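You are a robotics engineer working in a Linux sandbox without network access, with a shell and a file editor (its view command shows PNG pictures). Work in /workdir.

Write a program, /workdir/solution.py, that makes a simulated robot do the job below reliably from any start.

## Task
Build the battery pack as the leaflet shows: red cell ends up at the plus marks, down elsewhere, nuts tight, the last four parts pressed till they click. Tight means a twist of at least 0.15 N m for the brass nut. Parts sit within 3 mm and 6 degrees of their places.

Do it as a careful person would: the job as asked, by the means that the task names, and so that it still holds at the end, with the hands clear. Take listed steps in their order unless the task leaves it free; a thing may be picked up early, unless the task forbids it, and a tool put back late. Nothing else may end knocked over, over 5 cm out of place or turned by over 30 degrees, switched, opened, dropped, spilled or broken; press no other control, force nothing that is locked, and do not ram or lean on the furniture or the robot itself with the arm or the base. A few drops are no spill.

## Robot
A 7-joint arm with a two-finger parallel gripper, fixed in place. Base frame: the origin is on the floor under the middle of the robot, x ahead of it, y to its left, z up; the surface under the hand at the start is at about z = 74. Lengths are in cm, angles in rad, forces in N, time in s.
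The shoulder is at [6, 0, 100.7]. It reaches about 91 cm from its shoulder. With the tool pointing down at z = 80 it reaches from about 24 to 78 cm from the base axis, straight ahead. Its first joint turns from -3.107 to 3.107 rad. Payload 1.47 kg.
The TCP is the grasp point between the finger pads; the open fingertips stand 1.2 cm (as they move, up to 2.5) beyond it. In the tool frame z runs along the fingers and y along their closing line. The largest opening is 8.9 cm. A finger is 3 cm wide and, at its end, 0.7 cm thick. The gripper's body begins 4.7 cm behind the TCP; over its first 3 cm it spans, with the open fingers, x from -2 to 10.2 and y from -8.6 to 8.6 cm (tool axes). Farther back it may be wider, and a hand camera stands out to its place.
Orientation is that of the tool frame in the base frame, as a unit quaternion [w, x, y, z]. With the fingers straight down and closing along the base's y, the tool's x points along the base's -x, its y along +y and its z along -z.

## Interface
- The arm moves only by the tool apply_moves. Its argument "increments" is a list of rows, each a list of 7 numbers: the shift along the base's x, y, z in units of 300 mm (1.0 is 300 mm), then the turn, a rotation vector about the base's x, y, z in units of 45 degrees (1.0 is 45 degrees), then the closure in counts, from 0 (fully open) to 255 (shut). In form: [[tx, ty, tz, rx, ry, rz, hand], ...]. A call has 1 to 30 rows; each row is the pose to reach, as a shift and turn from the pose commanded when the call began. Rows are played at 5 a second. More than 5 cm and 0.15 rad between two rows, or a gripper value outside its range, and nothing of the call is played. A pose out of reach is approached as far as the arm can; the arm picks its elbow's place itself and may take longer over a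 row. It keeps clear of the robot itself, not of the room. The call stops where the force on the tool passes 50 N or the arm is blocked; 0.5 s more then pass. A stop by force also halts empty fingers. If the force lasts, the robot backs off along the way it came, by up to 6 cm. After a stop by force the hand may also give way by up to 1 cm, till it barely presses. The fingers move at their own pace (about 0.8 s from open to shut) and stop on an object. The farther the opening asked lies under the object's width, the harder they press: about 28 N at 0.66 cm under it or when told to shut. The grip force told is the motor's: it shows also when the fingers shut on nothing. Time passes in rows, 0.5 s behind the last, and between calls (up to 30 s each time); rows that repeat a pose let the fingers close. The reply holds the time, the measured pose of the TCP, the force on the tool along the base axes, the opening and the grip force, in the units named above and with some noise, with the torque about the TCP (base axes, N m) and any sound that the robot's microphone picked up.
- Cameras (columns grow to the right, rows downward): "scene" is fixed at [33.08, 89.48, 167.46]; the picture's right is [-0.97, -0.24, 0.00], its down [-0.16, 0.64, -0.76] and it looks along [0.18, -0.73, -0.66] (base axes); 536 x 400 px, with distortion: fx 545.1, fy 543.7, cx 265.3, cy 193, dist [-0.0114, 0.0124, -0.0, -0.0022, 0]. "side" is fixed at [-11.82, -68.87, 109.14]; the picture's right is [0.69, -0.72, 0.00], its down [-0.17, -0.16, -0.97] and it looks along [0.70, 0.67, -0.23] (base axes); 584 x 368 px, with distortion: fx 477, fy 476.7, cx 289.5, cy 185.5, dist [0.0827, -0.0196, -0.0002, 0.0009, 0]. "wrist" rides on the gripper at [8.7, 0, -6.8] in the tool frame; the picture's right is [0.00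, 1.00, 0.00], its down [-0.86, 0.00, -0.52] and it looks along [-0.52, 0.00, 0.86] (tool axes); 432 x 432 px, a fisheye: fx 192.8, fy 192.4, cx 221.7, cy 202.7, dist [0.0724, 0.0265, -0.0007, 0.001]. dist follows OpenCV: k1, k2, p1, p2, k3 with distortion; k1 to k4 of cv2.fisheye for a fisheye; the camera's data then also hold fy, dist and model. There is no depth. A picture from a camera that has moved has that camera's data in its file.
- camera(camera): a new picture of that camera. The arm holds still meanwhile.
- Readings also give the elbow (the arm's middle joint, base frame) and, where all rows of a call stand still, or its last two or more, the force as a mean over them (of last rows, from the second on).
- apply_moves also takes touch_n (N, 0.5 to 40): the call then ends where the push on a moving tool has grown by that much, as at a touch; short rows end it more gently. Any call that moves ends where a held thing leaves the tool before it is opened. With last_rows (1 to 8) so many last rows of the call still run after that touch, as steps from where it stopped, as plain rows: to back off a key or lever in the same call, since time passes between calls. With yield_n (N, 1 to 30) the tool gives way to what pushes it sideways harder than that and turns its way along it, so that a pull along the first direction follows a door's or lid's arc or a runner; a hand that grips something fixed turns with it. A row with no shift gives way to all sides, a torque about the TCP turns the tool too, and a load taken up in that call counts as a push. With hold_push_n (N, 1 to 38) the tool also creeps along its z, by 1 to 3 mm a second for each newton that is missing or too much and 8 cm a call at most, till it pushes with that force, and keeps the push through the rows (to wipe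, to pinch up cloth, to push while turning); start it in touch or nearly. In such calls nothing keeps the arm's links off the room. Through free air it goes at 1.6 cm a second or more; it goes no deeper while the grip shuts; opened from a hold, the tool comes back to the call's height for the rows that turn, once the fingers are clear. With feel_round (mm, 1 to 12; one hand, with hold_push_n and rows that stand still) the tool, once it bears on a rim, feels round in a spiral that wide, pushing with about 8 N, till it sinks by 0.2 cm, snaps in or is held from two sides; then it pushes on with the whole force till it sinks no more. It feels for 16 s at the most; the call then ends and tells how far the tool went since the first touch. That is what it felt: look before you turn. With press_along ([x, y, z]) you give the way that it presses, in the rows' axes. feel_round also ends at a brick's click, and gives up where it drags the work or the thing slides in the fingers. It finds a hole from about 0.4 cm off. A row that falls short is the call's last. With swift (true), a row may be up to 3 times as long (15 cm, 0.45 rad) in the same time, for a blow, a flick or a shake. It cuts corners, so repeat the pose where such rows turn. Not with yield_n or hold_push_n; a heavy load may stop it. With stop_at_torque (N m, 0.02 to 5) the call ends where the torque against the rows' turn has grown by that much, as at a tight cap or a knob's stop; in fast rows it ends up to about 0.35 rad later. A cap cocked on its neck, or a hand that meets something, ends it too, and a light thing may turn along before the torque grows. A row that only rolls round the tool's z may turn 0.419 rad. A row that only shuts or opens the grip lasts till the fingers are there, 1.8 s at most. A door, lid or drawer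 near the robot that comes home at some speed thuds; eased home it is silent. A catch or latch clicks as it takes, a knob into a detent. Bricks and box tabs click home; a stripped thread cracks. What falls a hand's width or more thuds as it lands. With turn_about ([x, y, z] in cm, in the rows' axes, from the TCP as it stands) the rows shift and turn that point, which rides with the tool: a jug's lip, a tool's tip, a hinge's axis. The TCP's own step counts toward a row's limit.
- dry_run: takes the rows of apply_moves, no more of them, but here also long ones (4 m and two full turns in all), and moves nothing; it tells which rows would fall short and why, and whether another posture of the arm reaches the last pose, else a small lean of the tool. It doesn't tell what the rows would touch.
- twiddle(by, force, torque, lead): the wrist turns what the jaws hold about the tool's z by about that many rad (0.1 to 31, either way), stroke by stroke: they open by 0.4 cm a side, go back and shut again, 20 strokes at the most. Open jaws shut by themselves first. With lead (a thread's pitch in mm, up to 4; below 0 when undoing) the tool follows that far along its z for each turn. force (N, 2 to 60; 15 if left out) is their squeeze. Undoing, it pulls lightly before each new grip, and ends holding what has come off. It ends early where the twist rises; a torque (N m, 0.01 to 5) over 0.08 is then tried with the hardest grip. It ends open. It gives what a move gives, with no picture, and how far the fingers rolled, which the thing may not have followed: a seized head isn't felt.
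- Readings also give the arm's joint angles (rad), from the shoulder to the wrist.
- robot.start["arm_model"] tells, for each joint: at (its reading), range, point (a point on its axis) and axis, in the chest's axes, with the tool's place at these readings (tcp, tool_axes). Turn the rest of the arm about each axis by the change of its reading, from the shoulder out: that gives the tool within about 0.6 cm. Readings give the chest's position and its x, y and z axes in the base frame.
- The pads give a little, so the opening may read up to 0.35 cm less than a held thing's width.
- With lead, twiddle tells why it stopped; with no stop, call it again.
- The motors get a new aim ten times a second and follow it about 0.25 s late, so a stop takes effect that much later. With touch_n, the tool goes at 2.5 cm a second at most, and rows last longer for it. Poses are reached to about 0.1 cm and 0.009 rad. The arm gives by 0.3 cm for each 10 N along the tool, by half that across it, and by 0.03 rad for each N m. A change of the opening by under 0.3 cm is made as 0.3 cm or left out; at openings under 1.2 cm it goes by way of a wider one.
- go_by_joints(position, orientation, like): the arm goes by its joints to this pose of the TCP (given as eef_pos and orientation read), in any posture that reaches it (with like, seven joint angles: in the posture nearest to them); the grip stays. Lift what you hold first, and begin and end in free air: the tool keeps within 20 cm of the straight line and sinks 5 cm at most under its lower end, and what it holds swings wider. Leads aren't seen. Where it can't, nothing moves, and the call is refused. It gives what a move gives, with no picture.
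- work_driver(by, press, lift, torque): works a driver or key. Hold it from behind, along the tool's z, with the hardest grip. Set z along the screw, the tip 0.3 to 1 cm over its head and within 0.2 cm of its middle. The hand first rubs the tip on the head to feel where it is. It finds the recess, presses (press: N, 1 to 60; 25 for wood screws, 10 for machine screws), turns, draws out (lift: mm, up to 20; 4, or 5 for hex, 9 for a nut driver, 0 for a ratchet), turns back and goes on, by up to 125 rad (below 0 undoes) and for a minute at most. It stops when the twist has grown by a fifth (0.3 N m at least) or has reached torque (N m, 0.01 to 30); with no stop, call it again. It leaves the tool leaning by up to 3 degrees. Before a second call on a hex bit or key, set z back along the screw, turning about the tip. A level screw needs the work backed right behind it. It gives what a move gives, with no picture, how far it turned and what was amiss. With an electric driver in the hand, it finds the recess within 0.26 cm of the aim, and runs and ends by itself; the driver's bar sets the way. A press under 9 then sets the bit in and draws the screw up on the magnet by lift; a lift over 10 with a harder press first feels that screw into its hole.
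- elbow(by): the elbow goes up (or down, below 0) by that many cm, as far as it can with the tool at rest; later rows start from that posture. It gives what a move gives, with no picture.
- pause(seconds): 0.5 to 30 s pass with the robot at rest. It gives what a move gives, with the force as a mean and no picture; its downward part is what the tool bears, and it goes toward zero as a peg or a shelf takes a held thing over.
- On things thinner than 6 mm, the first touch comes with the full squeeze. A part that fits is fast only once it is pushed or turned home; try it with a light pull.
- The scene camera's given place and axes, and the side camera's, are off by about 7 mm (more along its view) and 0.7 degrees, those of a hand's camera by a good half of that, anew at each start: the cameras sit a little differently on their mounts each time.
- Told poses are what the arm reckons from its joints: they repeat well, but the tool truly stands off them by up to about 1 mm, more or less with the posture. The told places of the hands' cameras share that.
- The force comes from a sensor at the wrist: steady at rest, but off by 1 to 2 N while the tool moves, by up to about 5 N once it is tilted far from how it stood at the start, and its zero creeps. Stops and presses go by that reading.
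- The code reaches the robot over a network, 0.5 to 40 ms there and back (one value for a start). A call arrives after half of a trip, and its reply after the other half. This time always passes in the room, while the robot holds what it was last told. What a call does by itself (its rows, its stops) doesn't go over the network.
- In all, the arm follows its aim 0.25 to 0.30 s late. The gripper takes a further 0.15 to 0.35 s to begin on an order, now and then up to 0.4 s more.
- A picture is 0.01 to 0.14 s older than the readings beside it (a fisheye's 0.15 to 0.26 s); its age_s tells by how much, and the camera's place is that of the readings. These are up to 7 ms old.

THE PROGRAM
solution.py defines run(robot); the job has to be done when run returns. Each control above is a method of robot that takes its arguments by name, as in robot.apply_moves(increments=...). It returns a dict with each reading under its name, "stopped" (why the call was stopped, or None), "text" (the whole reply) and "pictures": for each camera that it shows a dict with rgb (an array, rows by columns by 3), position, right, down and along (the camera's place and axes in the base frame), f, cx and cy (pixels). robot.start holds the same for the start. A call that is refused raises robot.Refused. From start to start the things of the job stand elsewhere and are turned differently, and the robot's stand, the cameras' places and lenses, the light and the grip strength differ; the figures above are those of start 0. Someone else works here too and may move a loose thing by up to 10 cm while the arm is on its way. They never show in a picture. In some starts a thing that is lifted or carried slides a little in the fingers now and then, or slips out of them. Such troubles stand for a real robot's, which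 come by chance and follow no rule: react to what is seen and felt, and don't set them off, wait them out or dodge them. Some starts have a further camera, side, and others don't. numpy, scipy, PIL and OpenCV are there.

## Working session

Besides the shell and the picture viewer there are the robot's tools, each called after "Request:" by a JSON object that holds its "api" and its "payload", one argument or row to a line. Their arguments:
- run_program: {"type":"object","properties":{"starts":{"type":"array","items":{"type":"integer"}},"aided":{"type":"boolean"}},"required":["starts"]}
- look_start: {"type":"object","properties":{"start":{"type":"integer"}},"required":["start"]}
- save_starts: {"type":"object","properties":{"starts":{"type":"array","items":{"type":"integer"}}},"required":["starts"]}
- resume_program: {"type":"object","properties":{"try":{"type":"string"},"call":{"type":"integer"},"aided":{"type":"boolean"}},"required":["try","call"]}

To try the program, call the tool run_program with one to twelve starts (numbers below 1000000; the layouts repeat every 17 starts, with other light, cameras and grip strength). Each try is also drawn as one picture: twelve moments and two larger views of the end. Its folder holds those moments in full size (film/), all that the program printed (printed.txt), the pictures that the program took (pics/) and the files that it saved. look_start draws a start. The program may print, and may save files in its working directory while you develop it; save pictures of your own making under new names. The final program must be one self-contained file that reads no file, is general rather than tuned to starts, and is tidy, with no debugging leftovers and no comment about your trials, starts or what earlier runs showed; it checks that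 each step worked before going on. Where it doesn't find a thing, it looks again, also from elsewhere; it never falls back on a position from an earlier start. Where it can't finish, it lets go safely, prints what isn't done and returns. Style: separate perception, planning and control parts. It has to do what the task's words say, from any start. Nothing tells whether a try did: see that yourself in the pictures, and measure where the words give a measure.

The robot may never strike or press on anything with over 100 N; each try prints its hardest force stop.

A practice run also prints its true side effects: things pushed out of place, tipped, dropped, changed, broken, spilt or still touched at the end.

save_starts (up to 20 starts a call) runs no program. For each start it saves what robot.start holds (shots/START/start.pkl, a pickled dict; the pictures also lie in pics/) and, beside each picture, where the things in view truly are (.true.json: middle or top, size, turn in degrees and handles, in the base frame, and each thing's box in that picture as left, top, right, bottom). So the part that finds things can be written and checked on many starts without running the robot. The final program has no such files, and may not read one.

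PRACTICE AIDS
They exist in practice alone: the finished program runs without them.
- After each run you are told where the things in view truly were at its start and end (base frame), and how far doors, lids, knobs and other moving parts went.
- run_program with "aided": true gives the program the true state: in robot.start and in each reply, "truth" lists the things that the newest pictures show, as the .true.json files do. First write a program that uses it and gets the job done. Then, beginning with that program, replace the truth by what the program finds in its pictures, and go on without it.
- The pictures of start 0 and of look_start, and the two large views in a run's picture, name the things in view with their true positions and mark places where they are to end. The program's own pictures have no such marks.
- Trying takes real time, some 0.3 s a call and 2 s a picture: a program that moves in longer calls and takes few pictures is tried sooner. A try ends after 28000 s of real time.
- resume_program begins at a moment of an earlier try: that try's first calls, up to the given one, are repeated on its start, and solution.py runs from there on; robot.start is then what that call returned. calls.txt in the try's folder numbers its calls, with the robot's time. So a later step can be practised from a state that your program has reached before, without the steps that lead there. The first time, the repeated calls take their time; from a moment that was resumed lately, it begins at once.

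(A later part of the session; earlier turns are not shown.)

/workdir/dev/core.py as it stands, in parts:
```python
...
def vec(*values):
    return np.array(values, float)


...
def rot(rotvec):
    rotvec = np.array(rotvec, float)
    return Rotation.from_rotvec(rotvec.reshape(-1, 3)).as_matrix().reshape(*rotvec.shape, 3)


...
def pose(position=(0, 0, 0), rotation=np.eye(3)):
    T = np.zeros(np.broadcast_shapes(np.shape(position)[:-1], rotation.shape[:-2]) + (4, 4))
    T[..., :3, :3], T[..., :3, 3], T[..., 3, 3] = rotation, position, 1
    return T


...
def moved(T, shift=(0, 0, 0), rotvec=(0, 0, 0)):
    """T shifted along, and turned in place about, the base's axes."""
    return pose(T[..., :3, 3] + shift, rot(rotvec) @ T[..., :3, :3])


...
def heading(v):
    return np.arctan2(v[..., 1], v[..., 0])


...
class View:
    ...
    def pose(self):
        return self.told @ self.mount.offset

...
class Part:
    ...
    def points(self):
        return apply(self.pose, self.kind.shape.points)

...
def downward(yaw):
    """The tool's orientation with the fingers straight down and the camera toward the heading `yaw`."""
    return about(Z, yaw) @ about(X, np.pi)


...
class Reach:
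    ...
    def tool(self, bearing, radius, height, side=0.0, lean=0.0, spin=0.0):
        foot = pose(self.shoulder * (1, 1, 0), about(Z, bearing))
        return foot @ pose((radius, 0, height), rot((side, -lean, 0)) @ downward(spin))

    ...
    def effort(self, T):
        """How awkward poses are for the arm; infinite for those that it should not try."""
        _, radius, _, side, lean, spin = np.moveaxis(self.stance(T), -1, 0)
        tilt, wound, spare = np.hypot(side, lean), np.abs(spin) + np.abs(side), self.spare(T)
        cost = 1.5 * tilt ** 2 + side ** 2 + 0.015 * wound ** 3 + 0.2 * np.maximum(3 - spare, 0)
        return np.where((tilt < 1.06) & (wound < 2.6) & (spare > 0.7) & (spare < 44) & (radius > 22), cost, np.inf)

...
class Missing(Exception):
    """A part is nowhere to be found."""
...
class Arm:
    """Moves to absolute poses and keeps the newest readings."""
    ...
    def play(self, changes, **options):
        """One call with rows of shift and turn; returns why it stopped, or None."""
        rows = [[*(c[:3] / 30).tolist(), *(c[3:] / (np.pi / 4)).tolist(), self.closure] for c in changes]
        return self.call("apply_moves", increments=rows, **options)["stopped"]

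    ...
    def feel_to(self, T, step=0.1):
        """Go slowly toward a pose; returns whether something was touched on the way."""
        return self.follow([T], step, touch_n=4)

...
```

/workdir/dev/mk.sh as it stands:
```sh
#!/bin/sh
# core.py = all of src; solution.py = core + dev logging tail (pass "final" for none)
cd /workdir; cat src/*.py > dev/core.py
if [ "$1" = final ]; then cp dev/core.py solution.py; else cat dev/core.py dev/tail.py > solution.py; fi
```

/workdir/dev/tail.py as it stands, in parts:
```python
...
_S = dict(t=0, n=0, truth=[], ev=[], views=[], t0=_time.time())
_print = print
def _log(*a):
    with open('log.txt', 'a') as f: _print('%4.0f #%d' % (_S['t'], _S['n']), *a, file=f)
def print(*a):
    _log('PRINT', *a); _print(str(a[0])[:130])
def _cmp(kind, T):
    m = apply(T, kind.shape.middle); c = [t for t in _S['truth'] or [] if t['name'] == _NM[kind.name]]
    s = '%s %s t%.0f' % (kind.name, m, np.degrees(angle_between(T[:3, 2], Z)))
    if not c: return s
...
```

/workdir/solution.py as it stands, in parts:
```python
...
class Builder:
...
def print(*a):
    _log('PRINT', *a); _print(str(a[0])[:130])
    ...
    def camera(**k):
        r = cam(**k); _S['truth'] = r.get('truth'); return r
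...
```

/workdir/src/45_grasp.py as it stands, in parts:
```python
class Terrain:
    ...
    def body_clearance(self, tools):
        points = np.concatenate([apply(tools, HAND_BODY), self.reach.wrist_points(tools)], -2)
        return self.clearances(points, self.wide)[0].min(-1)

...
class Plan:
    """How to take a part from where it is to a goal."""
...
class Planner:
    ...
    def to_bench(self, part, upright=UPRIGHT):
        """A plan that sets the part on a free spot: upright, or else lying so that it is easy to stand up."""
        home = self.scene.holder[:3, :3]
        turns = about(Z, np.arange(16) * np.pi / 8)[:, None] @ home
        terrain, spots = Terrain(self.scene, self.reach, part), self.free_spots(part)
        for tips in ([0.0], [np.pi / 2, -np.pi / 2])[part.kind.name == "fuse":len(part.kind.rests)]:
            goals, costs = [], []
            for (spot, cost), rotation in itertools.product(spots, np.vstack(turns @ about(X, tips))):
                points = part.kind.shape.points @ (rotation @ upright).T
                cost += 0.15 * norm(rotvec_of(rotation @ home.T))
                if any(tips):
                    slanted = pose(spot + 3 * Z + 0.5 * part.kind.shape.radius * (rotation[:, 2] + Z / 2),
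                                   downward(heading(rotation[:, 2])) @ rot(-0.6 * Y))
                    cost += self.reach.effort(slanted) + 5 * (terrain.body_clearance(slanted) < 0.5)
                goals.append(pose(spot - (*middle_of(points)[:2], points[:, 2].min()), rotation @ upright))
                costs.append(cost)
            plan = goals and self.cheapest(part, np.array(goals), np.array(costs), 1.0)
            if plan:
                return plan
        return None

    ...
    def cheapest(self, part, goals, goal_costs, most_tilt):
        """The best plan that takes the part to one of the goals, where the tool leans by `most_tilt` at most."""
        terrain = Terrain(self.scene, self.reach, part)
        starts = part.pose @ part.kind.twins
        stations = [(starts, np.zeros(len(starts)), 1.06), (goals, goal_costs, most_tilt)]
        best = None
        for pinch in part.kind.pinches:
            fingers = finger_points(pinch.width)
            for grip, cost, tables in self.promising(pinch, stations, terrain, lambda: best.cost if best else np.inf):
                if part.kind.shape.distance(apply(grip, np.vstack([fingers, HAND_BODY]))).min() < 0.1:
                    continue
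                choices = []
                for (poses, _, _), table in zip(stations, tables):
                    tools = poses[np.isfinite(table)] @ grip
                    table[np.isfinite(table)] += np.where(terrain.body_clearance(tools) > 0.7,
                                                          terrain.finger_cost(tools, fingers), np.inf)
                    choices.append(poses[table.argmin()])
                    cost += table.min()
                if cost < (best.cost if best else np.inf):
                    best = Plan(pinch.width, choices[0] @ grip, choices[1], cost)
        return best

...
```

```bash
cd /workdir && for s in 16 5 7; do echo == $s; grep -v "hand d\|seen cell" runs/023_start$s/log.txt | cut -c1-170 | head -40; done
```

```text
== 16
  74 #20 survey case88 plat99 boar82 cap97 fuse92 cell85 cell82 cell77 cell76 cell76 cell73 cell71 cell67 cell65 cell64 nut89 nut89 holder [62.63 -6.97 73.93] real 112
 119 #23 transfer cell c0.3 w1.8 tilt 0/0 to [63.92 -2.26 79.73] real 138
 155 #26   in probes 1 [ 0.02 -0.07 -0.09] [ 0.   0.1 -0.9]
 187 #32 transfer cell c0.5 w1.8 tilt 0/0 to [63.96 -4.57 79.73] real 178
 320 #39   in probes 1 [-0.02 -0.03 -0.07] [ 0.1 -0.7 -0.4]
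 323 #39 PRINT While placing cell 2 of the back row: the part does not go in
 352 #45 transfer cell c0.5 w1.8 tilt 0/0 to [63.96 -4.57 79.73] real 294
 477 #51   in probes 1 [-0.01 -0.01 -0.03] [-0.5  0.3 -0.9]
 480 #51 PRINT While placing cell 2 of the back row: the part does not go in
 509 #57 transfer cell c0.5 w1.8 tilt 0/0 to [63.96 -4.57 79.73] real 403
 644 #64   in probes 1 [-0.07  0.02 -0.06] [ 1.2  0.5 -1.3]
 646 #64 PRINT While placing cell 2 of the back row: the part does not go in
 674 #70 transfer cell c0.5 w1.8 tilt 0/0 to [63.96 -4.57 79.73] real 516
 806 #77   in probes 1 [0.02 0.02 0.03] [-0.9 -0.4  1.4]
 809 #77 PRINT While placing cell 2 of the back row: the part does not go in
 839 #83 transfer cell c0.5 w1.8 tilt 0/0 to [63.96 -4.57 79.73] real 627
 967 #90   in probes 1 [ 0.02 -0.01  0.01] [ 1.1 -0.8  0.7]
 969 #90 PRINT While placing cell 2 of the back row: the part does not go in
 999 #96 transfer cell c0.5 w1.8 tilt 1/0 to [63.96 -4.57 79.73] real 733
1131 #103   in probes 1 [-0.01  0.02 -0.06] [-0.2  0.3  1. ]
1133 #103 PRINT While placing cell 2 of the back row: the part does not go in
1164 #109 transfer cell c0.5 w1.8 tilt 0/0 to [63.96 -4.57 79.73] real 847
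1292 #113   in probes 1 [ 0.05  0.01 -0.01] [-0.4  0.   0.6]
1295 #113 PRINT While placing cell 2 of the back row: the part does not go in
1323 #119 transfer cell c0.5 w1.8 tilt 1/0 to [63.96 -4.57 79.73] real 949
1457 #125   in probes 1 [-0.01  0.   -0.17] [-0.4 -0.2 -1.4]
1459 #125 PRINT While placing cell 2 of the back row: the part does not go in
1488 #131 transfer cell c0.5 w1.8 tilt 0/0 to [63.96 -4.57 79.73] real 1064
1625 #138   in probes 1 [ 0.02 -0.01 -0.08] [ 0.  -1.   0.2]
1627 #138 PRINT While placing cell 2 of the back row: the part does not go in
1642 #141 PRINT Stopped: cell 2 of the back row could not be placed. Not done: placing cell 2 of the back row, placing cell 3 of the back row, placing cell 4 of the back 
1646 #141 END real 1172
== 5
  77 #20 survey case89 plat99 boar84 cap98 fuse87 cell86 cell83 cell81 cell78 cell78 cell75 cell72 cell66 cell60 nut86 nut66 holder [57.57 -1.94 73.93] real 105
 123 #23   NEW cell [56.72 21.77 77.76] t179 err[ 0.02  0.07 -0.04] dt-1 s0.61
 123 #23 transfer cell c0.3 w1.8 tilt 0/0 to [58.87  2.76 79.73] real 137
 184 #26   in probes 5 [-0.17 -0.03  0.11] [ 0.9 -0.3  0.1]
 202 #29   LOST cell [58.7   2.74 79.82] t0 err[-0.1  -0.06  1.32] dt0
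 219 #32   NEW cell [58.8   2.82 78.53] t1 err[0.   0.02 0.03] dt1 s0.76
 219 #32 transfer cell c1.0 w1.8 tilt 0/0 to [58.84  2.79 79.73] real 213
 355 #36   in probes 1 [ 0.01 -0.    0.01] [-0.5  0.1  3. ]
 358 #36 PRINT While placing cell 1 of the back row: the part does not go in
 388 #42 transfer cell c0.5 w1.8 tilt 0/0 to [58.84  0.44 79.73] real 326
 538 #49   in probes 1 [-0.01  0.02 -0.05] [1.3 1.2 0.5]
 541 #49 PRINT While placing cell 2 of the back row: the part does not go in
 574 #55 transfer cell c0.5 w1.8 tilt 0/0 to [58.84  0.44 79.73] real 459
 722 #60   in probes 1 [0.01 0.   0.01] [-1.2 -0.3  3. ]
 724 #60 PRINT While placing cell 2 of the back row: the part does not go in
 756 #66 transfer cell c0.5 w1.8 tilt 1/0 to [58.84  0.44 79.73] real 584
 888 #71   in probes 1 [0.02 0.02 0.11] [-0.3 -0.2  0.8]
 891 #71 PRINT While placing cell 2 of the back row: the part does not go in
 922 #77 transfer cell c0.5 w1.8 tilt 1/0 to [58.84  0.44 79.73] real 702
1056 #82   in probes 1 [-0.02  0.05  0.09] [-0.5 -0.1  1.2]
1058 #82 PRINT While placing cell 2 of the back row: the part does not go in
1089 #88 transfer cell c0.5 w1.8 tilt 1/0 to [58.84  0.44 79.73] real 820
1231 #94   in probes 1 [-0.03 -0.   -0.06] [-0.8  0.6  0.1]
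1234 #94 PRINT While placing cell 2 of the back row: the part does not go in
1264 #100 transfer cell c0.5 w1.8 tilt 0/0 to [58.84  0.44 79.73] real 940
1395 #104   in probes 1 [-0.02 -0.02  0.11] [-0.3 -0.3  1.1]
1398 #104 PRINT While placing cell 2 of the back row: the part does not go in
1429 #110 transfer cell c0.5 w1.8 tilt 0/0 to [58.84  0.44 79.73] real 1060
1557 #114   in probes 1 [ 0.03 -0.01  0.01] [-0.7 -0.3  2.1]
1560 #114 PRINT While placing cell 2 of the back row: the part does not go in
1591 #120 transfer cell c0.5 w1.8 tilt 0/0 to [58.84  0.44 79.73] real 1170
1724 #126   in probes 1 [ 0.01 -0.   -0.06] [-0.7  0.1  1.9]
1726 #126 PRINT While placing cell 2 of the back row: the part does not go in
1757 #132 transfer cell c0.5 w1.8 tilt 0/0 to [58.84  0.44 79.73] real 1278
1889 #137   in probes 1 [-0.02  0.09 -0.05] [ 0.4  0.2 -0.2]
1892 #137 PRINT While placing cell 2 of the back row: the part does not go in
1908 #140 PRINT Stopped: cell 2 of the back row could not be placed. Not done: placing cell 2 of the back row, placing cell 3 of the back row, placing cell 4 of the back 
1912 #140 END real 1384
== 7
  79 #20 survey case87 plat97 boar88 cap98 fuse97 cell86 cell85 cell84 cell83 cell83 cell81 cell81 cell79 cell78 cell73 nut96 nut91 holder [57.55 13.03 74.03] real 108
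 123 #23 transfer cell c0.3 w1.8 tilt 0/0 to [58.85 17.73 79.83] real 133
 258 #27   in probes 1 [-0.    0.03 -0.09] [ 0.1  0.1 -0.6]
 260 #27 PRINT While placing cell 1 of the back row: the part does not go in
 290 #33 transfer cell c0.3 w1.8 tilt 0/0 to [58.85 17.73 79.83] real 264
 353 #36   EVENT None stopped in row 1: the force on the tool passed its limit at 50 N (the readings are from after the stop); the c [59.05 17.7  83.88] [-1.  -0.5  3.4] 
 371 #38   in probes 1 [-0.01  0.03 -0.16] [ 0.  -0.4 -0.6]
 373 #38 PRINT While placing cell 1 of the back row: stopped in row 1: the force on the tool passed its limit at 50 N (the readings are from after the stop); the commande
 404 #44 transfer cell c0.3 w1.8 tilt 0/0 to [58.85 17.73 79.83] real 347
 421 #46   EVENT None stopped in row 4: the held thing left the tool; the commanded pose is now the measured one [68.44 25.96 91.49] [ 0.3  0.1 -0.8] 0.0
 423 #46 PRINT While placing cell 1 of the back row: stopped in row 4: the held thing left the tool; the commanded pose is now the measured one
 439 #49   NEW cell [74.32 20.77 74.91] t90 err[-0.08 -0.03  0.01] dt0 s0.81
 458 #52 transfer cell c0.5 w1.8 tilt 7/7 to [58.85 17.73 79.83] real 385
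 588 #56   in probes 1 [ 0.06 -0.02 -0.02] [-0.6  0.2  1.1]
 590 #56 PRINT While placing cell 1 of the back row: the part does not go in
 622 #62 transfer cell c0.5 w1.8 tilt 8/7 to [58.85 17.73 79.83] real 499
 749 #66   in probes 1 [0.02 0.01 0.16] [-0.1  1.2  2.8]
 752 #66 PRINT While placing cell 1 of the back row: the part does not go in
 780 #72 transfer cell c0.5 w1.8 tilt 8/8 to [58.85 17.73 79.83] real 606
 903 #76   in probes 1 [ 0.11  0.03 -0.  ] [0.  0.  1.7]
 905 #76 PRINT While placing cell 1 of the back row: the part does not go in
 936 #82 transfer cell c0.5 w1.8 tilt 8/7 to [58.85 17.73 79.83] real 710
1056 #86   in probes 1 [-0.04  0.04 -0.05] [-0.7  0.4  2.2]
1058 #86 PRINT While placing cell 1 of the back row: the part does not go in
1089 #92 transfer cell c0.5 w1.8 tilt 8/7 to [58.85 17.73 79.83] real 812
1204 #96   in probes 1 [0.01 0.01 0.11] [-1.3 -0.2  3.1]
1206 #96 PRINT While placing cell 1 of the back row: the part does not go in
1237 #102 transfer cell c0.5 w1.8 tilt 7/8 to [58.85 17.73 79.83] real 910
1366 #106   in probes 1 [0.04 0.01 0.09] [-0.5  0.8  0.4]
1368 #106 PRINT While placing cell 1 of the back row: the part does not go in
1385 #109 PRINT Stopped: cell 1 of the back row could not be placed. Not done: placing cell 1 of the back row, placing cell 2 of the back row, placing cell 3 of the back 
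1388 #109 END real 1008
```

```bash
cd /workdir && ls runs/023_start16/pics | head -5; ls runs/023_start16/film; cat dev/mont.py; head -22 runs/023_start16/log.txt | cut -c1-170; grep -n camera runs/023_start16/calls.txt | sed -n 32,40p
```

```text
000_scene.json
000_scene.png
000_side.json
000_side.png
000_wrist.json
00_0s.png
01_49s.png
02_112s.png
03_186s.png
04_259s.png
05_401s.png
06_556s.png
07_801s.png
08_938s.png
09_1157s.png
10_1351s.png
11_1646s.png
import sys,cv2,numpy as np
def mont(ims,cols,scale=1.5,labels=None,out='/tmp/m.png'):
    o=[]
    for i,im in enumerate(ims):
        im=cv2.resize(im,None,fx=scale,fy=scale,interpolation=cv2.INTER_CUBIC)
        if o and im.shape!=o[0].shape: im=cv2.resize(im,o[0].shape[1::-1])
        if labels: cv2.putText(im,str(labels[i]),(5,18),0,0.6,(0,255,255),2)
        o.append(im)
    while len(o)%cols: o.append(o[0]*0)
    cv2.imwrite(out,np.vstack([np.hstack(o[i:i+cols]) for i in range(0,len(o),cols)]))
if __name__=='__main__':
    cols=int(sys.argv[1]); sc=float(sys.argv[2]); fs=sys.argv[3:]
    mont([cv2.imread(f) for f in fs],cols,sc,[f.split('/')[-1][:-4] for f in fs])
  74 #20 survey case88 plat99 boar82 cap97 fuse92 cell85 cell82 cell77 cell76 cell76 cell73 cell71 cell67 cell65 cell64 nut89 nut89 holder [62.63 -6.97 73.93] real 112
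 119 #23   seen cell [65.63  8.72 77.15] t0 err[ 0.03  0.02 -0.05] dt0 s0.86
 119 #23 transfer cell c0.3 w1.8 tilt 0/0 to [63.92 -2.26 79.73] real 138
 139 #25   hand d[ 0.03 -0.   -0.02 -0.    0.01  0.  ] s0.79 n71 t1 err[ 0.07  0.06 -0.09] dt-0 w 1.83
 150 #26   hand d[-0.01  0.   -0.03 -0.   -0.02 -0.  ] s0.86 n68 t0 err[-0.09  0.06 -0.04] dt0 w 1.83
 155 #26   in probes 1 [ 0.02 -0.07 -0.09] [ 0.   0.1 -0.9]
 172 #29   seen cell [63.99 -2.23 78.5 ] t0 err[ 0.09 -0.03  0.  ] dt0 s0.83
 187 #32   seen cell [61.71 12.35 77.81] t180 err[0.01 0.05 0.01] dt-0 s0.67
 187 #32 transfer cell c0.5 w1.8 tilt 0/0 to [63.96 -4.57 79.73] real 178
 201 #34   hand d[-0.04  0.   -0.16 -0.   -0.02 -0.  ] s0.52 n66 t179 err[-0.03  0.07  0.15] dt-1 w 1.83
 210 #35   hand d[ 0.05 -0.    0.18  0.    0.02 -0.  ] s0.41 n68 t180 err[-0.   -0.03 -0.03] dt-0 w 1.83
 212 #36   hand d[-0.   -0.   -0.02  0.    0.   -0.  ] s0.46 n65 t179 err[-0.01  0.04 -0.01] dt-1 w 1.83
 312 #37   hand d[ 0.04  0.    0.18 -0.    0.02  0.  ] s0.72 n68 t180 err[-0.02  0.03 -0.05] dt-0 w 1.83
 314 #38   hand d[ 0.01 -0.   -0.04  0.    0.05  0.  ] s0.75 n68 t178 err[ 0.05  0.02 -0.03] dt-1 w 1.83
 316 #39   hand d[ 0.    0.    0.03 -0.    0.05  0.  ] s0.64 n68 t179 err[-0.04  0.02 -0.  ] dt3 w 1.83
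 320 #39   in probes 1 [-0.02 -0.03 -0.07] [ 0.1 -0.7 -0.4]
 323 #39 PRINT While placing cell 2 of the back row: the part does not go in
 352 #45   seen cell [61.34 12.49 77.85] t180 err[ 0.04 -0.01  0.05] dt-0 s0.66
 352 #45 transfer cell c0.5 w1.8 tilt 0/0 to [63.96 -4.57 79.73] real 294
 366 #47   hand d[-0.   -0.   -0.07 -0.   -0.01 -0.  ] s0.49 n68 t179 err[-0.09  0.03  0.  ] dt-1 w 1.83
 376 #48   hand d[ 0.04 -0.    0.13 -0.    0.01 -0.  ] s0.45 n69 t180 err[ 0.05  0.01 -0.07] dt1 w 1.83
 377 #49   hand d[ 0.01 -0.    0.04  0.    0.   -0.  ] s0.46 n69 t180 err[ 0.04 -0.03 -0.12] dt-0 w 1.83
105:105 187.0 s camera
109:109 195.9 s camera
113:113 200.8 s camera
117:117 210.4 s camera
120:120 212.2 s camera
211:211 311.9 s camera
214:214 313.7 s camera
217:217 315.6 s camera
224:224 327.2 s camera
```

View /workdir/runs/023_start16/film.png

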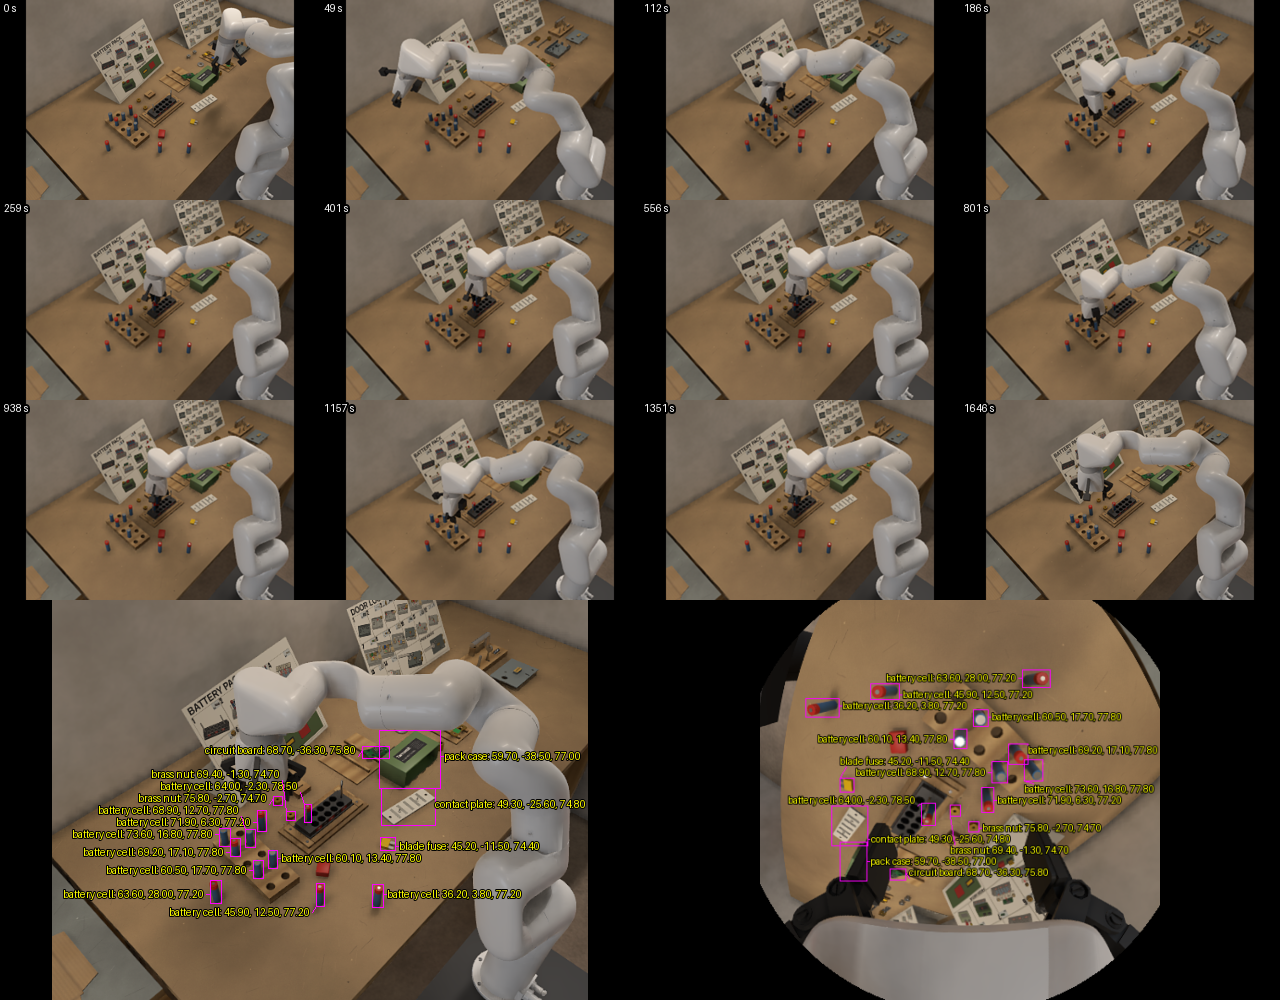

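```bash
cd /workdir
cat > dev/e20.py <<'E'

np.set_printoptions(precision=2, suppress=True, linewidth=200)
def run(robot):
    arm = Arm(robot); arm.closure = 255
    f = open('log.txt', 'w')
    def tr():
        r = robot.camera(camera='wrist')
        c = [t for t in r['truth'] if t['name'] == 'battery cell']
        t = min(c, key=lambda t: norm(vec(*t['centre']) - arm.tool[:3, 3]))
        return t['centre'], t['tilt']
    print('start', arm.tool[:3, 3], arm.tool[:3,1], arm.force, tr(), file=f)
    T0 = arm.tool
    for dz in (1.0, 1.3, 1.6, 1.9, 2.2):
        t = arm.feel_to(moved(T0, -Z * dz), 0.1)
        print(dz, t, arm.tool[:3, 3] - T0[:3, 3], arm.force, tr(), file=f, flush=True)
        if t: break
    robot.camera(camera='scene')
    for k in range(3):
        r = arm.play([np.r_[0, 0, -0.25, 0, 0, 0]] * 2)
        print('plain', r, arm.tool[:3, 3] - T0[:3, 3], arm.force, tr(), file=f, flush=True)
E
sh dev/mk.sh; cat dev/core.py dev/e20.py > solution.py
```

```text
(no output)
```

Request:
{"api": "resume_program", "payload": {
  "try": "023_start16",
  "call": 120,
  "aided": true
}}

```text
start 16: the program ran to its end; ended at 217 s after 10 calls; force stops 0; side effects: pack cell is still touched; pack cell is still touched; picture: runs/024_start16/film.png
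truly, at the start (base frame, cm): battery cell middle [36.2, 3.8, 77.2], turned 73.0 degrees; battery cell middle [61.7, 12.3, 77.8], turned 90.0 degrees; battery cell middle [65.6, 8.7, 77.2], turned 124.0 degrees; battery cell middle [61.7, 16.7, 77.8], turned 90.0 degrees; battery cell middle [70.5, 16.7, 77.8], turned 90.0 degrees; battery cell middle [71.9, 6.3, 77.2], turned -144.0 degrees; battery cell middle [74.9, 16.7, 77.8], turned 90.0 degrees; battery cell middle [45.9, 12.5, 77.2], turned -115.0 degrees; battery cell middle [70.5, 12.3, 77.8], turned 90.0 degrees; battery cell middle [63.6, 28.0, 77.2], turned -95.0 degrees; contact plate middle [49.3, -25.6, 74.8], turned -99.0 degrees; brass nut middle [69.4, -1.3, 74.7], turned 151.0 degrees; brass nut middle [75.8, -2.7, 74.7], turned -84.0 degrees; circuit board middle [68.7, -36.3, 75.8], turned 73.0 degrees; pack case middle [59.7, -38.5, 77.0], turned 91.0 degrees; blade fuse middle [45.2, -11.5, 74.4], turned 113.0 degrees
truly, at the end (base frame, cm): battery cell middle [36.2, 3.8, 77.2], turned 73.0 degrees; battery cell middle [64.3, -4.6, 81.7], turned -143.0 degrees; battery cell middle [64.1, -2.2, 78.6], turned -56.0 degrees; battery cell middle [61.7, 16.7, 77.8], turned 90.0 degrees; battery cell middle [70.5, 16.7, 77.8], turned 90.0 degrees; battery cell middle [71.9, 6.3, 77.2], turned -144.0 degrees; battery cell middle [74.9, 16.7, 77.8], turned 90.0 degrees; battery cell middle [45.9, 12.5, 77.2], turned -115.0 degrees; battery cell middle [70.5, 12.3, 77.8], turned 90.0 degrees; battery cell middle [63.6, 28.0, 77.2], turned -95.0 degrees; contact plate middle [49.3, -25.6, 74.8], turned -99.0 degrees; brass nut middle [69.4, -1.3, 74.7], turned 151.0 degrees; brass nut middle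 [75.8, -2.7, 74.7], turned -84.0 degrees; circuit board middle [68.7, -36.3, 75.8], turned 73.0 degrees; pack case middle [59.7, -38.5, 77.0], turned 91.0 degrees; blade fuse middle [45.2, -11.5, 74.4], turned 113.0 degrees
```

```bash
cd /workdir && d=$(ls -d runs/* | tail -1); echo $d; cat $d/log.txt; ls $d/pics
```

```text
runs/024_start16
start [63.8  -3.87 84.63] [ 0.97  0.26 -0.  ] [-0.3 -0.3 -0.9] ([64.0, -4.6, 82.0], 180)
1.0 True [ 0.    0.   -0.28] [-0.5  0.4  0.2] ([64.0, -4.6, 81.7], 180)
plain None [ 0.08 -0.01 -0.28] [-0.4  0.1  2.9] ([64.1, -4.6, 81.7], 179)
plain None [ 0.17 -0.02 -0.29] [-0.3 -0.4  6.5] ([64.2, -4.6, 81.7], 179)
plain None [ 0.29  0.   -0.29] [-0.3 -0.2  8.8] ([64.3, -4.6, 81.7], 179)
145_wrist.json
145_wrist.png
146_wrist.json
146_wrist.png
148_wrist.json
148_wrist.png
149_scene.json
149_scene.png
151_wrist.json
151_wrist.png
153_wrist.json
153_wrist.png
155_wrist.json
155_wrist.png
```

```bash
cd /workdir && python - <<'E'
import re
p='src/45_grasp.py'; s=open(p).read()
s=s.replace("best = Plan(pinch.width, choices[0] @ grip, choices[1], cost)","best = Plan(pinch.width, choices[0] @ grip, choices[1] @ inv(choices[0]) @ part.pose, cost)")
old=s[s.index("                if any(tips):"):s.index("                goals.append(pose(spot")]
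new='''                if any(tips):
                    top = rotation[:, 2]
                    side = -1 if part.kind.name == "case" else 1
                    slanted = pose(spot + Z * np.ptp(points[:, 2]) + 0.7 * part.kind.shape.radius * top,
                                   downward(heading(side * top)) @ rot(-0.7 * side * Y))
                    cost += self.reach.effort(slanted) + 5 * (terrain.body_clearance(moved(slanted, 2 * Z)) < 0.5)
'''
s=s.replace(old,new)
open(p,'w').write(s)
p='dev/tail.py'; s=open(p).read()
s=s.replace("""    _log('PRINT', *a); _print(str(a[0])[:130])
""","""    _log('PRINT', *a); _print(str(a[0])[:130])
    _S['tr'] = _S.get('tr', 0) + ('While' in str(a[0]))
    if _S['tr'] == 4: _S['tr'] += 1; raise Missing('dev abort')
""")
open(p,'w').write(s)
E
sh dev/mk.sh; cat dev/t_plan.py; (OMP_NUM_THREADS=1 timeout 550 python dev/t_plan.py 1 4 | cut -c1-150 | grep -v cell) & (OMP_NUM_THREADS=1 timeout 550 python dev/t_plan.py 9 5 | cut -c1-150| grep -v cell); wait
```

```text
import sys; sys.path.insert(0,'/workdir/dev')
from t_find import *
def scene_of(s):
    V,H,T=survey(s); f=f'/tmp/scene{s}.pkl'; sc=Scene(H)
    if not os.path.exists(f):
        sc.survey(V); pickle.dump((sc.leaflet,sc.clutter,sc.bare,[(p.kind.name,p.pose,p.score) for p in sc.parts]),open(f,'wb'))
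    sc.leaflet,sc.clutter,sc.bare,ps=pickle.load(open(f,'rb')); sc.parts=[Part(KINDS[n],P,c) for n,P,c in ps]
    return sc,Reach(pickle.load(open(f'/workdir/shots/{s%17}/start.pkl','rb')))
def show(R,p,pl):
    if not pl: return 'NONE'
    g=inv(p.pose)@pl.pick; return 'c%.1f w%.1f t%.0f/%.0f'%(pl.cost,pl.width,np.degrees(angle_between(pl.pick[:3,2],-Z)),np.degrees(angle_between((pl.goal@g)[:3,2],-Z)))
if __name__=='__main__':
  for s in map(int,sys.argv[1:]):
    sc,R=scene_of(s); P=Planner(sc,R); out=[]; t0=time.time()
    for seat in CELL_SEATS+[PLATE_SEAT]+NUT_SEATS+CLICK_SEATS:
        c=[p for p in sc.loose(seat.kind) if seat.kind.name!='cell' or p.pose[2,2]*seat.pose[2,2]>0]
        if seat.base=='case' and sc.lacks(KINDS['case']): continue
        if not c: out.append(seat.kind.name+' MISSING'); continue
        p=min(c,key=lambda p:R.radius(p.middle)); o=seat.kind.name+' '
        for k in range(3):
            pl=P.to_seat(p,seat)
            if pl: break
            st=P.to_bench(p,seat.pose[:3,:3]); o+='stage '+show(R,p,st)+' > '
            if not st: break
            p.pose=st.goal
        if k or not pl or pl.cost>1.8: out.append(o+show(R,p,pl))
        p.pose=sc.goal(seat); p.seated=True
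    print(s,'%.0fs'%(time.time()-t0),'; '.join(out))
9 34s case stage c3.1 w3.4 t0/0 > stage c3.9 w3.4 t37/53 > c0.5 w6.0 t0/0; fuse stage c4.0 w2.9 t23/23 > c3.7 w2.9 t30/60
5 18s board c2.2 w2.8 t30/30; case stage c3.9 w3.4 t38/53 > c0.4 w6.0 t0/0; fuse stage c2.4 w2.9 t8/7 > c3.3 w2.9 t38/53
1 19s case stage c3.0 w3.4 t0/0 > stage c3.7 w3.4 t45/45 > c0.4 w6.0 t0/0; fuse c3.9 w2.9 t30/60
4 18s nut MISSING; board c3.1 w2.8 t26/45; case stage c2.5 w3.4 t0/0 > stage c3.7 w3.4 t53/37 > c0.5 w6.0 t0/0; fuse stage c2.3 w2.9 t0/0 > c3.4 w2.9 
```

Request:
{"api": "run_program", "payload": {
  "starts": [12,16,5,7],
  "aided": true
}}

```text
start 12: the program ran to its end; ended at 2702 s after 1557 calls; force stops 0; side effects: none; picture: runs/025_start12/film.png
truly, at the start (base frame, cm): battery cell middle [30.1, 13.3, 77.2], turned 171.0 degrees; battery cell middle [56.7, 17.3, 77.8], turned 90.0 degrees; battery cell middle [61.9, 10.8, 77.2], turned 66.0 degrees; battery cell middle [56.7, 21.7, 77.8], turned 90.0 degrees; battery cell middle [61.4, 26.1, 77.2], turned 79.0 degrees; battery cell middle [73.5, 4.7, 77.2], turned -81.0 degrees; battery cell middle [69.9, 21.7, 77.8], turned 90.0 degrees; battery cell middle [46.0, 0.5, 77.2], turned -141.0 degrees; battery cell middle [65.5, 17.3, 77.8], turned 90.0 degrees; battery cell middle [61.1, 21.7, 77.8], turned 90.0 degrees; contact plate middle [64.0, -19.9, 76.3], turned -99.0 degrees; brass nut middle [70.0, 9.1, 74.7], turned 82.0 degrees; brass nut middle [66.6, 0.6, 74.7], turned 73.0 degrees; circuit board middle [71.7, -24.0, 76.2], turned 77.0 degrees; pack case middle [53.1, -28.6, 79.0], turned -93.0 degrees; blade fuse middle [64.9, 36.1, 74.4], turned -46.0 degrees
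truly, at the end (base frame, cm): battery cell middle [56.3, -6.7, 78.5], turned 87.0 degrees; battery cell middle [58.9, 0.4, 78.5], turned 152.0 degrees; battery cell middle [58.9, -1.9, 78.5], turned -32.0 degrees; battery cell middle [56.3, 0.4, 78.5], turned 41.0 degrees; battery cell middle [56.3, -2.0, 78.5], turned 49.0 degrees; battery cell middle [58.9, -6.7, 78.5], turned 160.0 degrees; battery cell middle [56.3, -4.3, 78.5], turned 95.0 degrees; battery cell middle [58.9, 2.7, 78.5], turned 150.0 degrees; battery cell middle [58.9, -4.2, 78.5], turned -11.0 degrees; battery cell middle [56.3, 2.7, 78.5], turned 88.0 degrees; contact plate middle [57.7, -1.9, 82.6], turned -90.0 degrees; brass nut middle [57.6, -8.5, 83.1], turned 38.0 degrees; brass nut middle [57.6, 4.7, 83.1], turned 12.0 degrees; circuit board middle [57.7, -1.9, 83.3], turned 90.0 degrees; pack case middle [57.6, -1.9, 81.0], turned -90.0 degrees; blade fuse middle [51.8, -20.0, 74.4], turned -113.0 degrees
While placing the fuse: the part does not go in
While placing the fuse: the part does not go in
While placing the fuse: the part does not go in
While placing the fuse: the part does not go in
Stopped: dev abort. Not done: clicking in the fuse.

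start 16: the program ran to its end; ended at 1693 s after 754 calls; force stops 0; side effects: none; picture: runs/025_start16/film.png
truly, at the start (base frame, cm): battery cell middle [36.2, 3.8, 77.2], turned 73.0 degrees; battery cell middle [61.7, 12.3, 77.8], turned 90.0 degrees; battery cell middle [65.6, 8.7, 77.2], turned 124.0 degrees; battery cell middle [61.7, 16.7, 77.8], turned 90.0 degrees; battery cell middle [70.5, 16.7, 77.8], turned 90.0 degrees; battery cell middle [71.9, 6.3, 77.2], turned -144.0 degrees; battery cell middle [74.9, 16.7, 77.8], turned 90.0 degrees; battery cell middle [45.9, 12.5, 77.2], turned -115.0 degrees; battery cell middle [70.5, 12.3, 77.8], turned 90.0 degrees; battery cell middle [63.6, 28.0, 77.2], turned -95.0 degrees; contact plate middle [49.3, -25.6, 74.8], turned -99.0 degrees; brass nut middle [69.4, -1.3, 74.7], turned 151.0 degrees; brass nut middle [75.8, -2.7, 74.7], turned -84.0 degrees; circuit board middle [68.7, -36.3, 75.8], turned 73.0 degrees; pack case middle [59.7, -38.5, 77.0], turned 91.0 degrees; blade fuse middle [45.2, -11.5, 74.4], turned 113.0 degrees
truly, at the end (base frame, cm): battery cell middle [61.3, -6.9, 78.5], turned 24.0 degrees; battery cell middle [63.9, -4.6, 78.5], turned 32.0 degrees; battery cell middle [63.9, -2.2, 78.5], turned 54.0 degrees; battery cell middle [63.9, -9.3, 78.5], turned -24.0 degrees; battery cell middle [61.3, -2.3, 78.5], turned 139.0 degrees; battery cell middle [63.9, -6.9, 78.5], turned 123.0 degrees; battery cell middle [61.3, -9.3, 78.5], turned 108.0 degrees; battery cell middle [63.9, -11.6, 78.5], turned 132.0 degrees; battery cell middle [61.3, -4.6, 78.5], turned 67.0 degrees; battery cell middle [61.3, -11.6, 78.5], turned 176.0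 degrees; contact plate middle [62.6, -6.9, 82.6], turned -90.0 degrees; brass nut middle [62.6, -0.3, 83.1], turned 133.0 degrees; brass nut middle [62.6, -13.5, 83.1], turned 26.0 degrees; circuit board middle [68.7, -36.3, 75.8], turned 73.0 degrees; pack case middle [59.7, -38.5, 77.0], turned 91.0 degrees; blade fuse middle [45.2, -11.5, 74.4], turned 113.0 degrees
While placing cell 4 of the front row: the cell cannot be gripped
Stopped: the nuts do not get tight. Not done: tightening the nuts, clicking in the circuit board, clicking in the case, clicking i

start 5: the program ran to its end; ended at 1196 s after 703 calls; force stops 0; side effects: none; picture: runs/025_start5/film.png
truly, at the start (base frame, cm): battery cell middle [44.1, 7.9, 77.2], turned -36.0 degrees; battery cell middle [56.7, 17.3, 77.8], turned 90.0 degrees; battery cell middle [62.5, 13.4, 77.2], turned -63.0 degrees; battery cell middle [56.7, 21.7, 77.8], turned 90.0 degrees; battery cell middle [66.0, 32.9, 77.2], turned 137.0 degrees; battery cell middle [74.0, 10.0, 77.2], turned -164.0 degrees; battery cell middle [69.9, 21.7, 77.8], turned 90.0 degrees; battery cell middle [48.9, 6.1, 77.2], turned 81.0 degrees; battery cell middle [65.5, 17.3, 77.8], turned 90.0 degrees; battery cell middle [61.1, 21.7, 77.8], turned 90.0 degrees; contact plate middle [47.4, -6.4, 75.3], turned -114.0 degrees; brass nut middle [68.3, 8.0, 74.7], turned 113.0 degrees; brass nut middle [68.6, -11.5, 74.7], turned 96.0 degrees; circuit board middle [80.7, -30.7, 75.0], turned 46.0 degrees; pack case middle [44.0, -22.3, 77.0], turned 9.0 degrees; blade fuse middle [74.7, -14.2, 74.4], turned 82.0 degrees
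truly, at the end (base frame, cm): battery cell middle [58.9, -6.7, 78.5], turned -141.0 degrees; battery cell middle [58.9, 0.4, 78.5], turned 163.0 degrees; battery cell middle [58.9, -2.0, 78.5], turned -169.0 degrees; battery cell middle [56.3, 0.4, 78.5], turned 76.0 degrees; battery cell middle [66.0, 32.9, 77.2], turned 137.0 degrees; battery cell middle [56.3, 2.7, 78.5], turned -152.0 degrees; battery cell middle [56.3, -4.3, 78.5], turned 68.0 degrees; battery cell middle [58.9, 2.7, 78.5], turned 5.0 degrees; battery cell middle [58.9, -4.3, 78.5], turned -23.0 degrees; battery cell middle [56.3, -2.0, 78.5], turned 56.0 degrees; contact plate middle [36.1, -39.9, 74.8], turned 90.0 degrees; brass nut middle [68.3, 8.0, 74.7], turned 113.0 degrees; brass nut middle [68.6, -11.5, 74.7], turned 96.0 degrees; circuit board middle [80.7, -30.7, 75.0], turned 46.0 degrees; pack case middle [44.0, -22.3, 77.0], turned 9.0 degrees; blade fuse middle [74.7, -14.2, 74.4], turned 82.0 degrees
While placing cell 4 of the front row: stopped in row 17: the held thing left the tool; the commanded pose is now the measured one
While placing cell 4 of the front row: the cell cannot be gripped
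While placing cell 4 of the front row: the cell cannot be gripped
While placing cell 4 of the front row: the cell cannot be gripped
Stopped: dev abort. Not done: placing cell 4 of the front row, placing cell 5 of the front row, placing the contact plate, screwin

start 7: the program ran to its end; ended at 2427 s after 1398 calls; force stops 0; side effects: none; picture: runs/025_start7/film.png
truly, at the start (base frame, cm): battery cell middle [42.1, 41.6, 77.2], turned -94.0 degrees; battery cell middle [56.7, 32.3, 77.8], turned 90.0 degrees; battery cell middle [73.8, 24.7, 77.2], turned -55.0 degrees; battery cell middle [56.7, 36.7, 77.8], turned 90.0 degrees; battery cell middle [54.2, 43.1, 77.2], turned -136.0 degrees; battery cell middle [68.3, 26.0, 77.2], turned -41.0 degrees; battery cell middle [69.9, 36.7, 77.8], turned 90.0 degrees; battery cell middle [41.8, 26.4, 77.2], turned 162.0 degrees; battery cell middle [65.5, 32.3, 77.8], turned 90.0 degrees; battery cell middle [69.0, 42.5, 77.2], turned 13.0 degrees; contact plate middle [59.9, -16.5, 75.2], turned 71.0 degrees; brass nut middle [60.3, 26.4, 74.7], turned -106.0 degrees; brass nut middle [64.9, 17.9, 74.7], turned -177.0 degrees; circuit board middle [74.1, -20.7, 75.8], turned 29.0 degrees; pack case middle [45.5, -8.3, 77.0], turned 86.0 degrees; blade fuse middle [76.0, 4.5, 74.4], turned 36.0 degrees
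truly, at the end (base frame, cm): battery cell middle [56.3, 8.3, 78.5], turned 156.0 degrees; battery cell middle [58.8, 15.4, 78.5], turned 147.0 degrees; battery cell middle [58.8, 13.0, 78.5], turned 11.0 degrees; battery cell middle [56.2, 15.4, 78.5], turned 65.0 degrees; battery cell middle [56.2, 17.7, 78.5], turned -168.0 degrees; battery cell middle [58.8, 17.7, 78.5], turned -119.0 degrees; battery cell middle [56.3, 10.7, 78.5], turned 85.0 degrees; battery cell middle [58.9, 8.4, 78.5], turned -175.0 degrees; battery cell middle [58.8, 10.7, 78.5], turned 146.0 degrees; battery cell middle [56.3, 13.0, 78.5], turned 12.0 degrees; contact plate middle [57.6, 13.1, 82.6], turned 90.0 degrees; brass nut middle [57.6, 19.6, 83.1], turned 112.0 degrees; circuit board middle [57.6, 13.1, 83.3], turned 90.0 degrees; pack case middle [57.6, 13.0, 81.0], turned -90.0 degrees; blade fuse middle [50.5, -22.6, 74.4], turned 68.0 degrees; terminal guard middle [57.6, 11.8, 85.5], turned 90.0 degrees
While placing the fuse: the part does not go in
While placing the fuse: the part does not go in
While placing the fuse: the part does not go in
While placing the fuse: the part does not go in
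Stopped: dev abort. Not done: clicking in the fuse.
```

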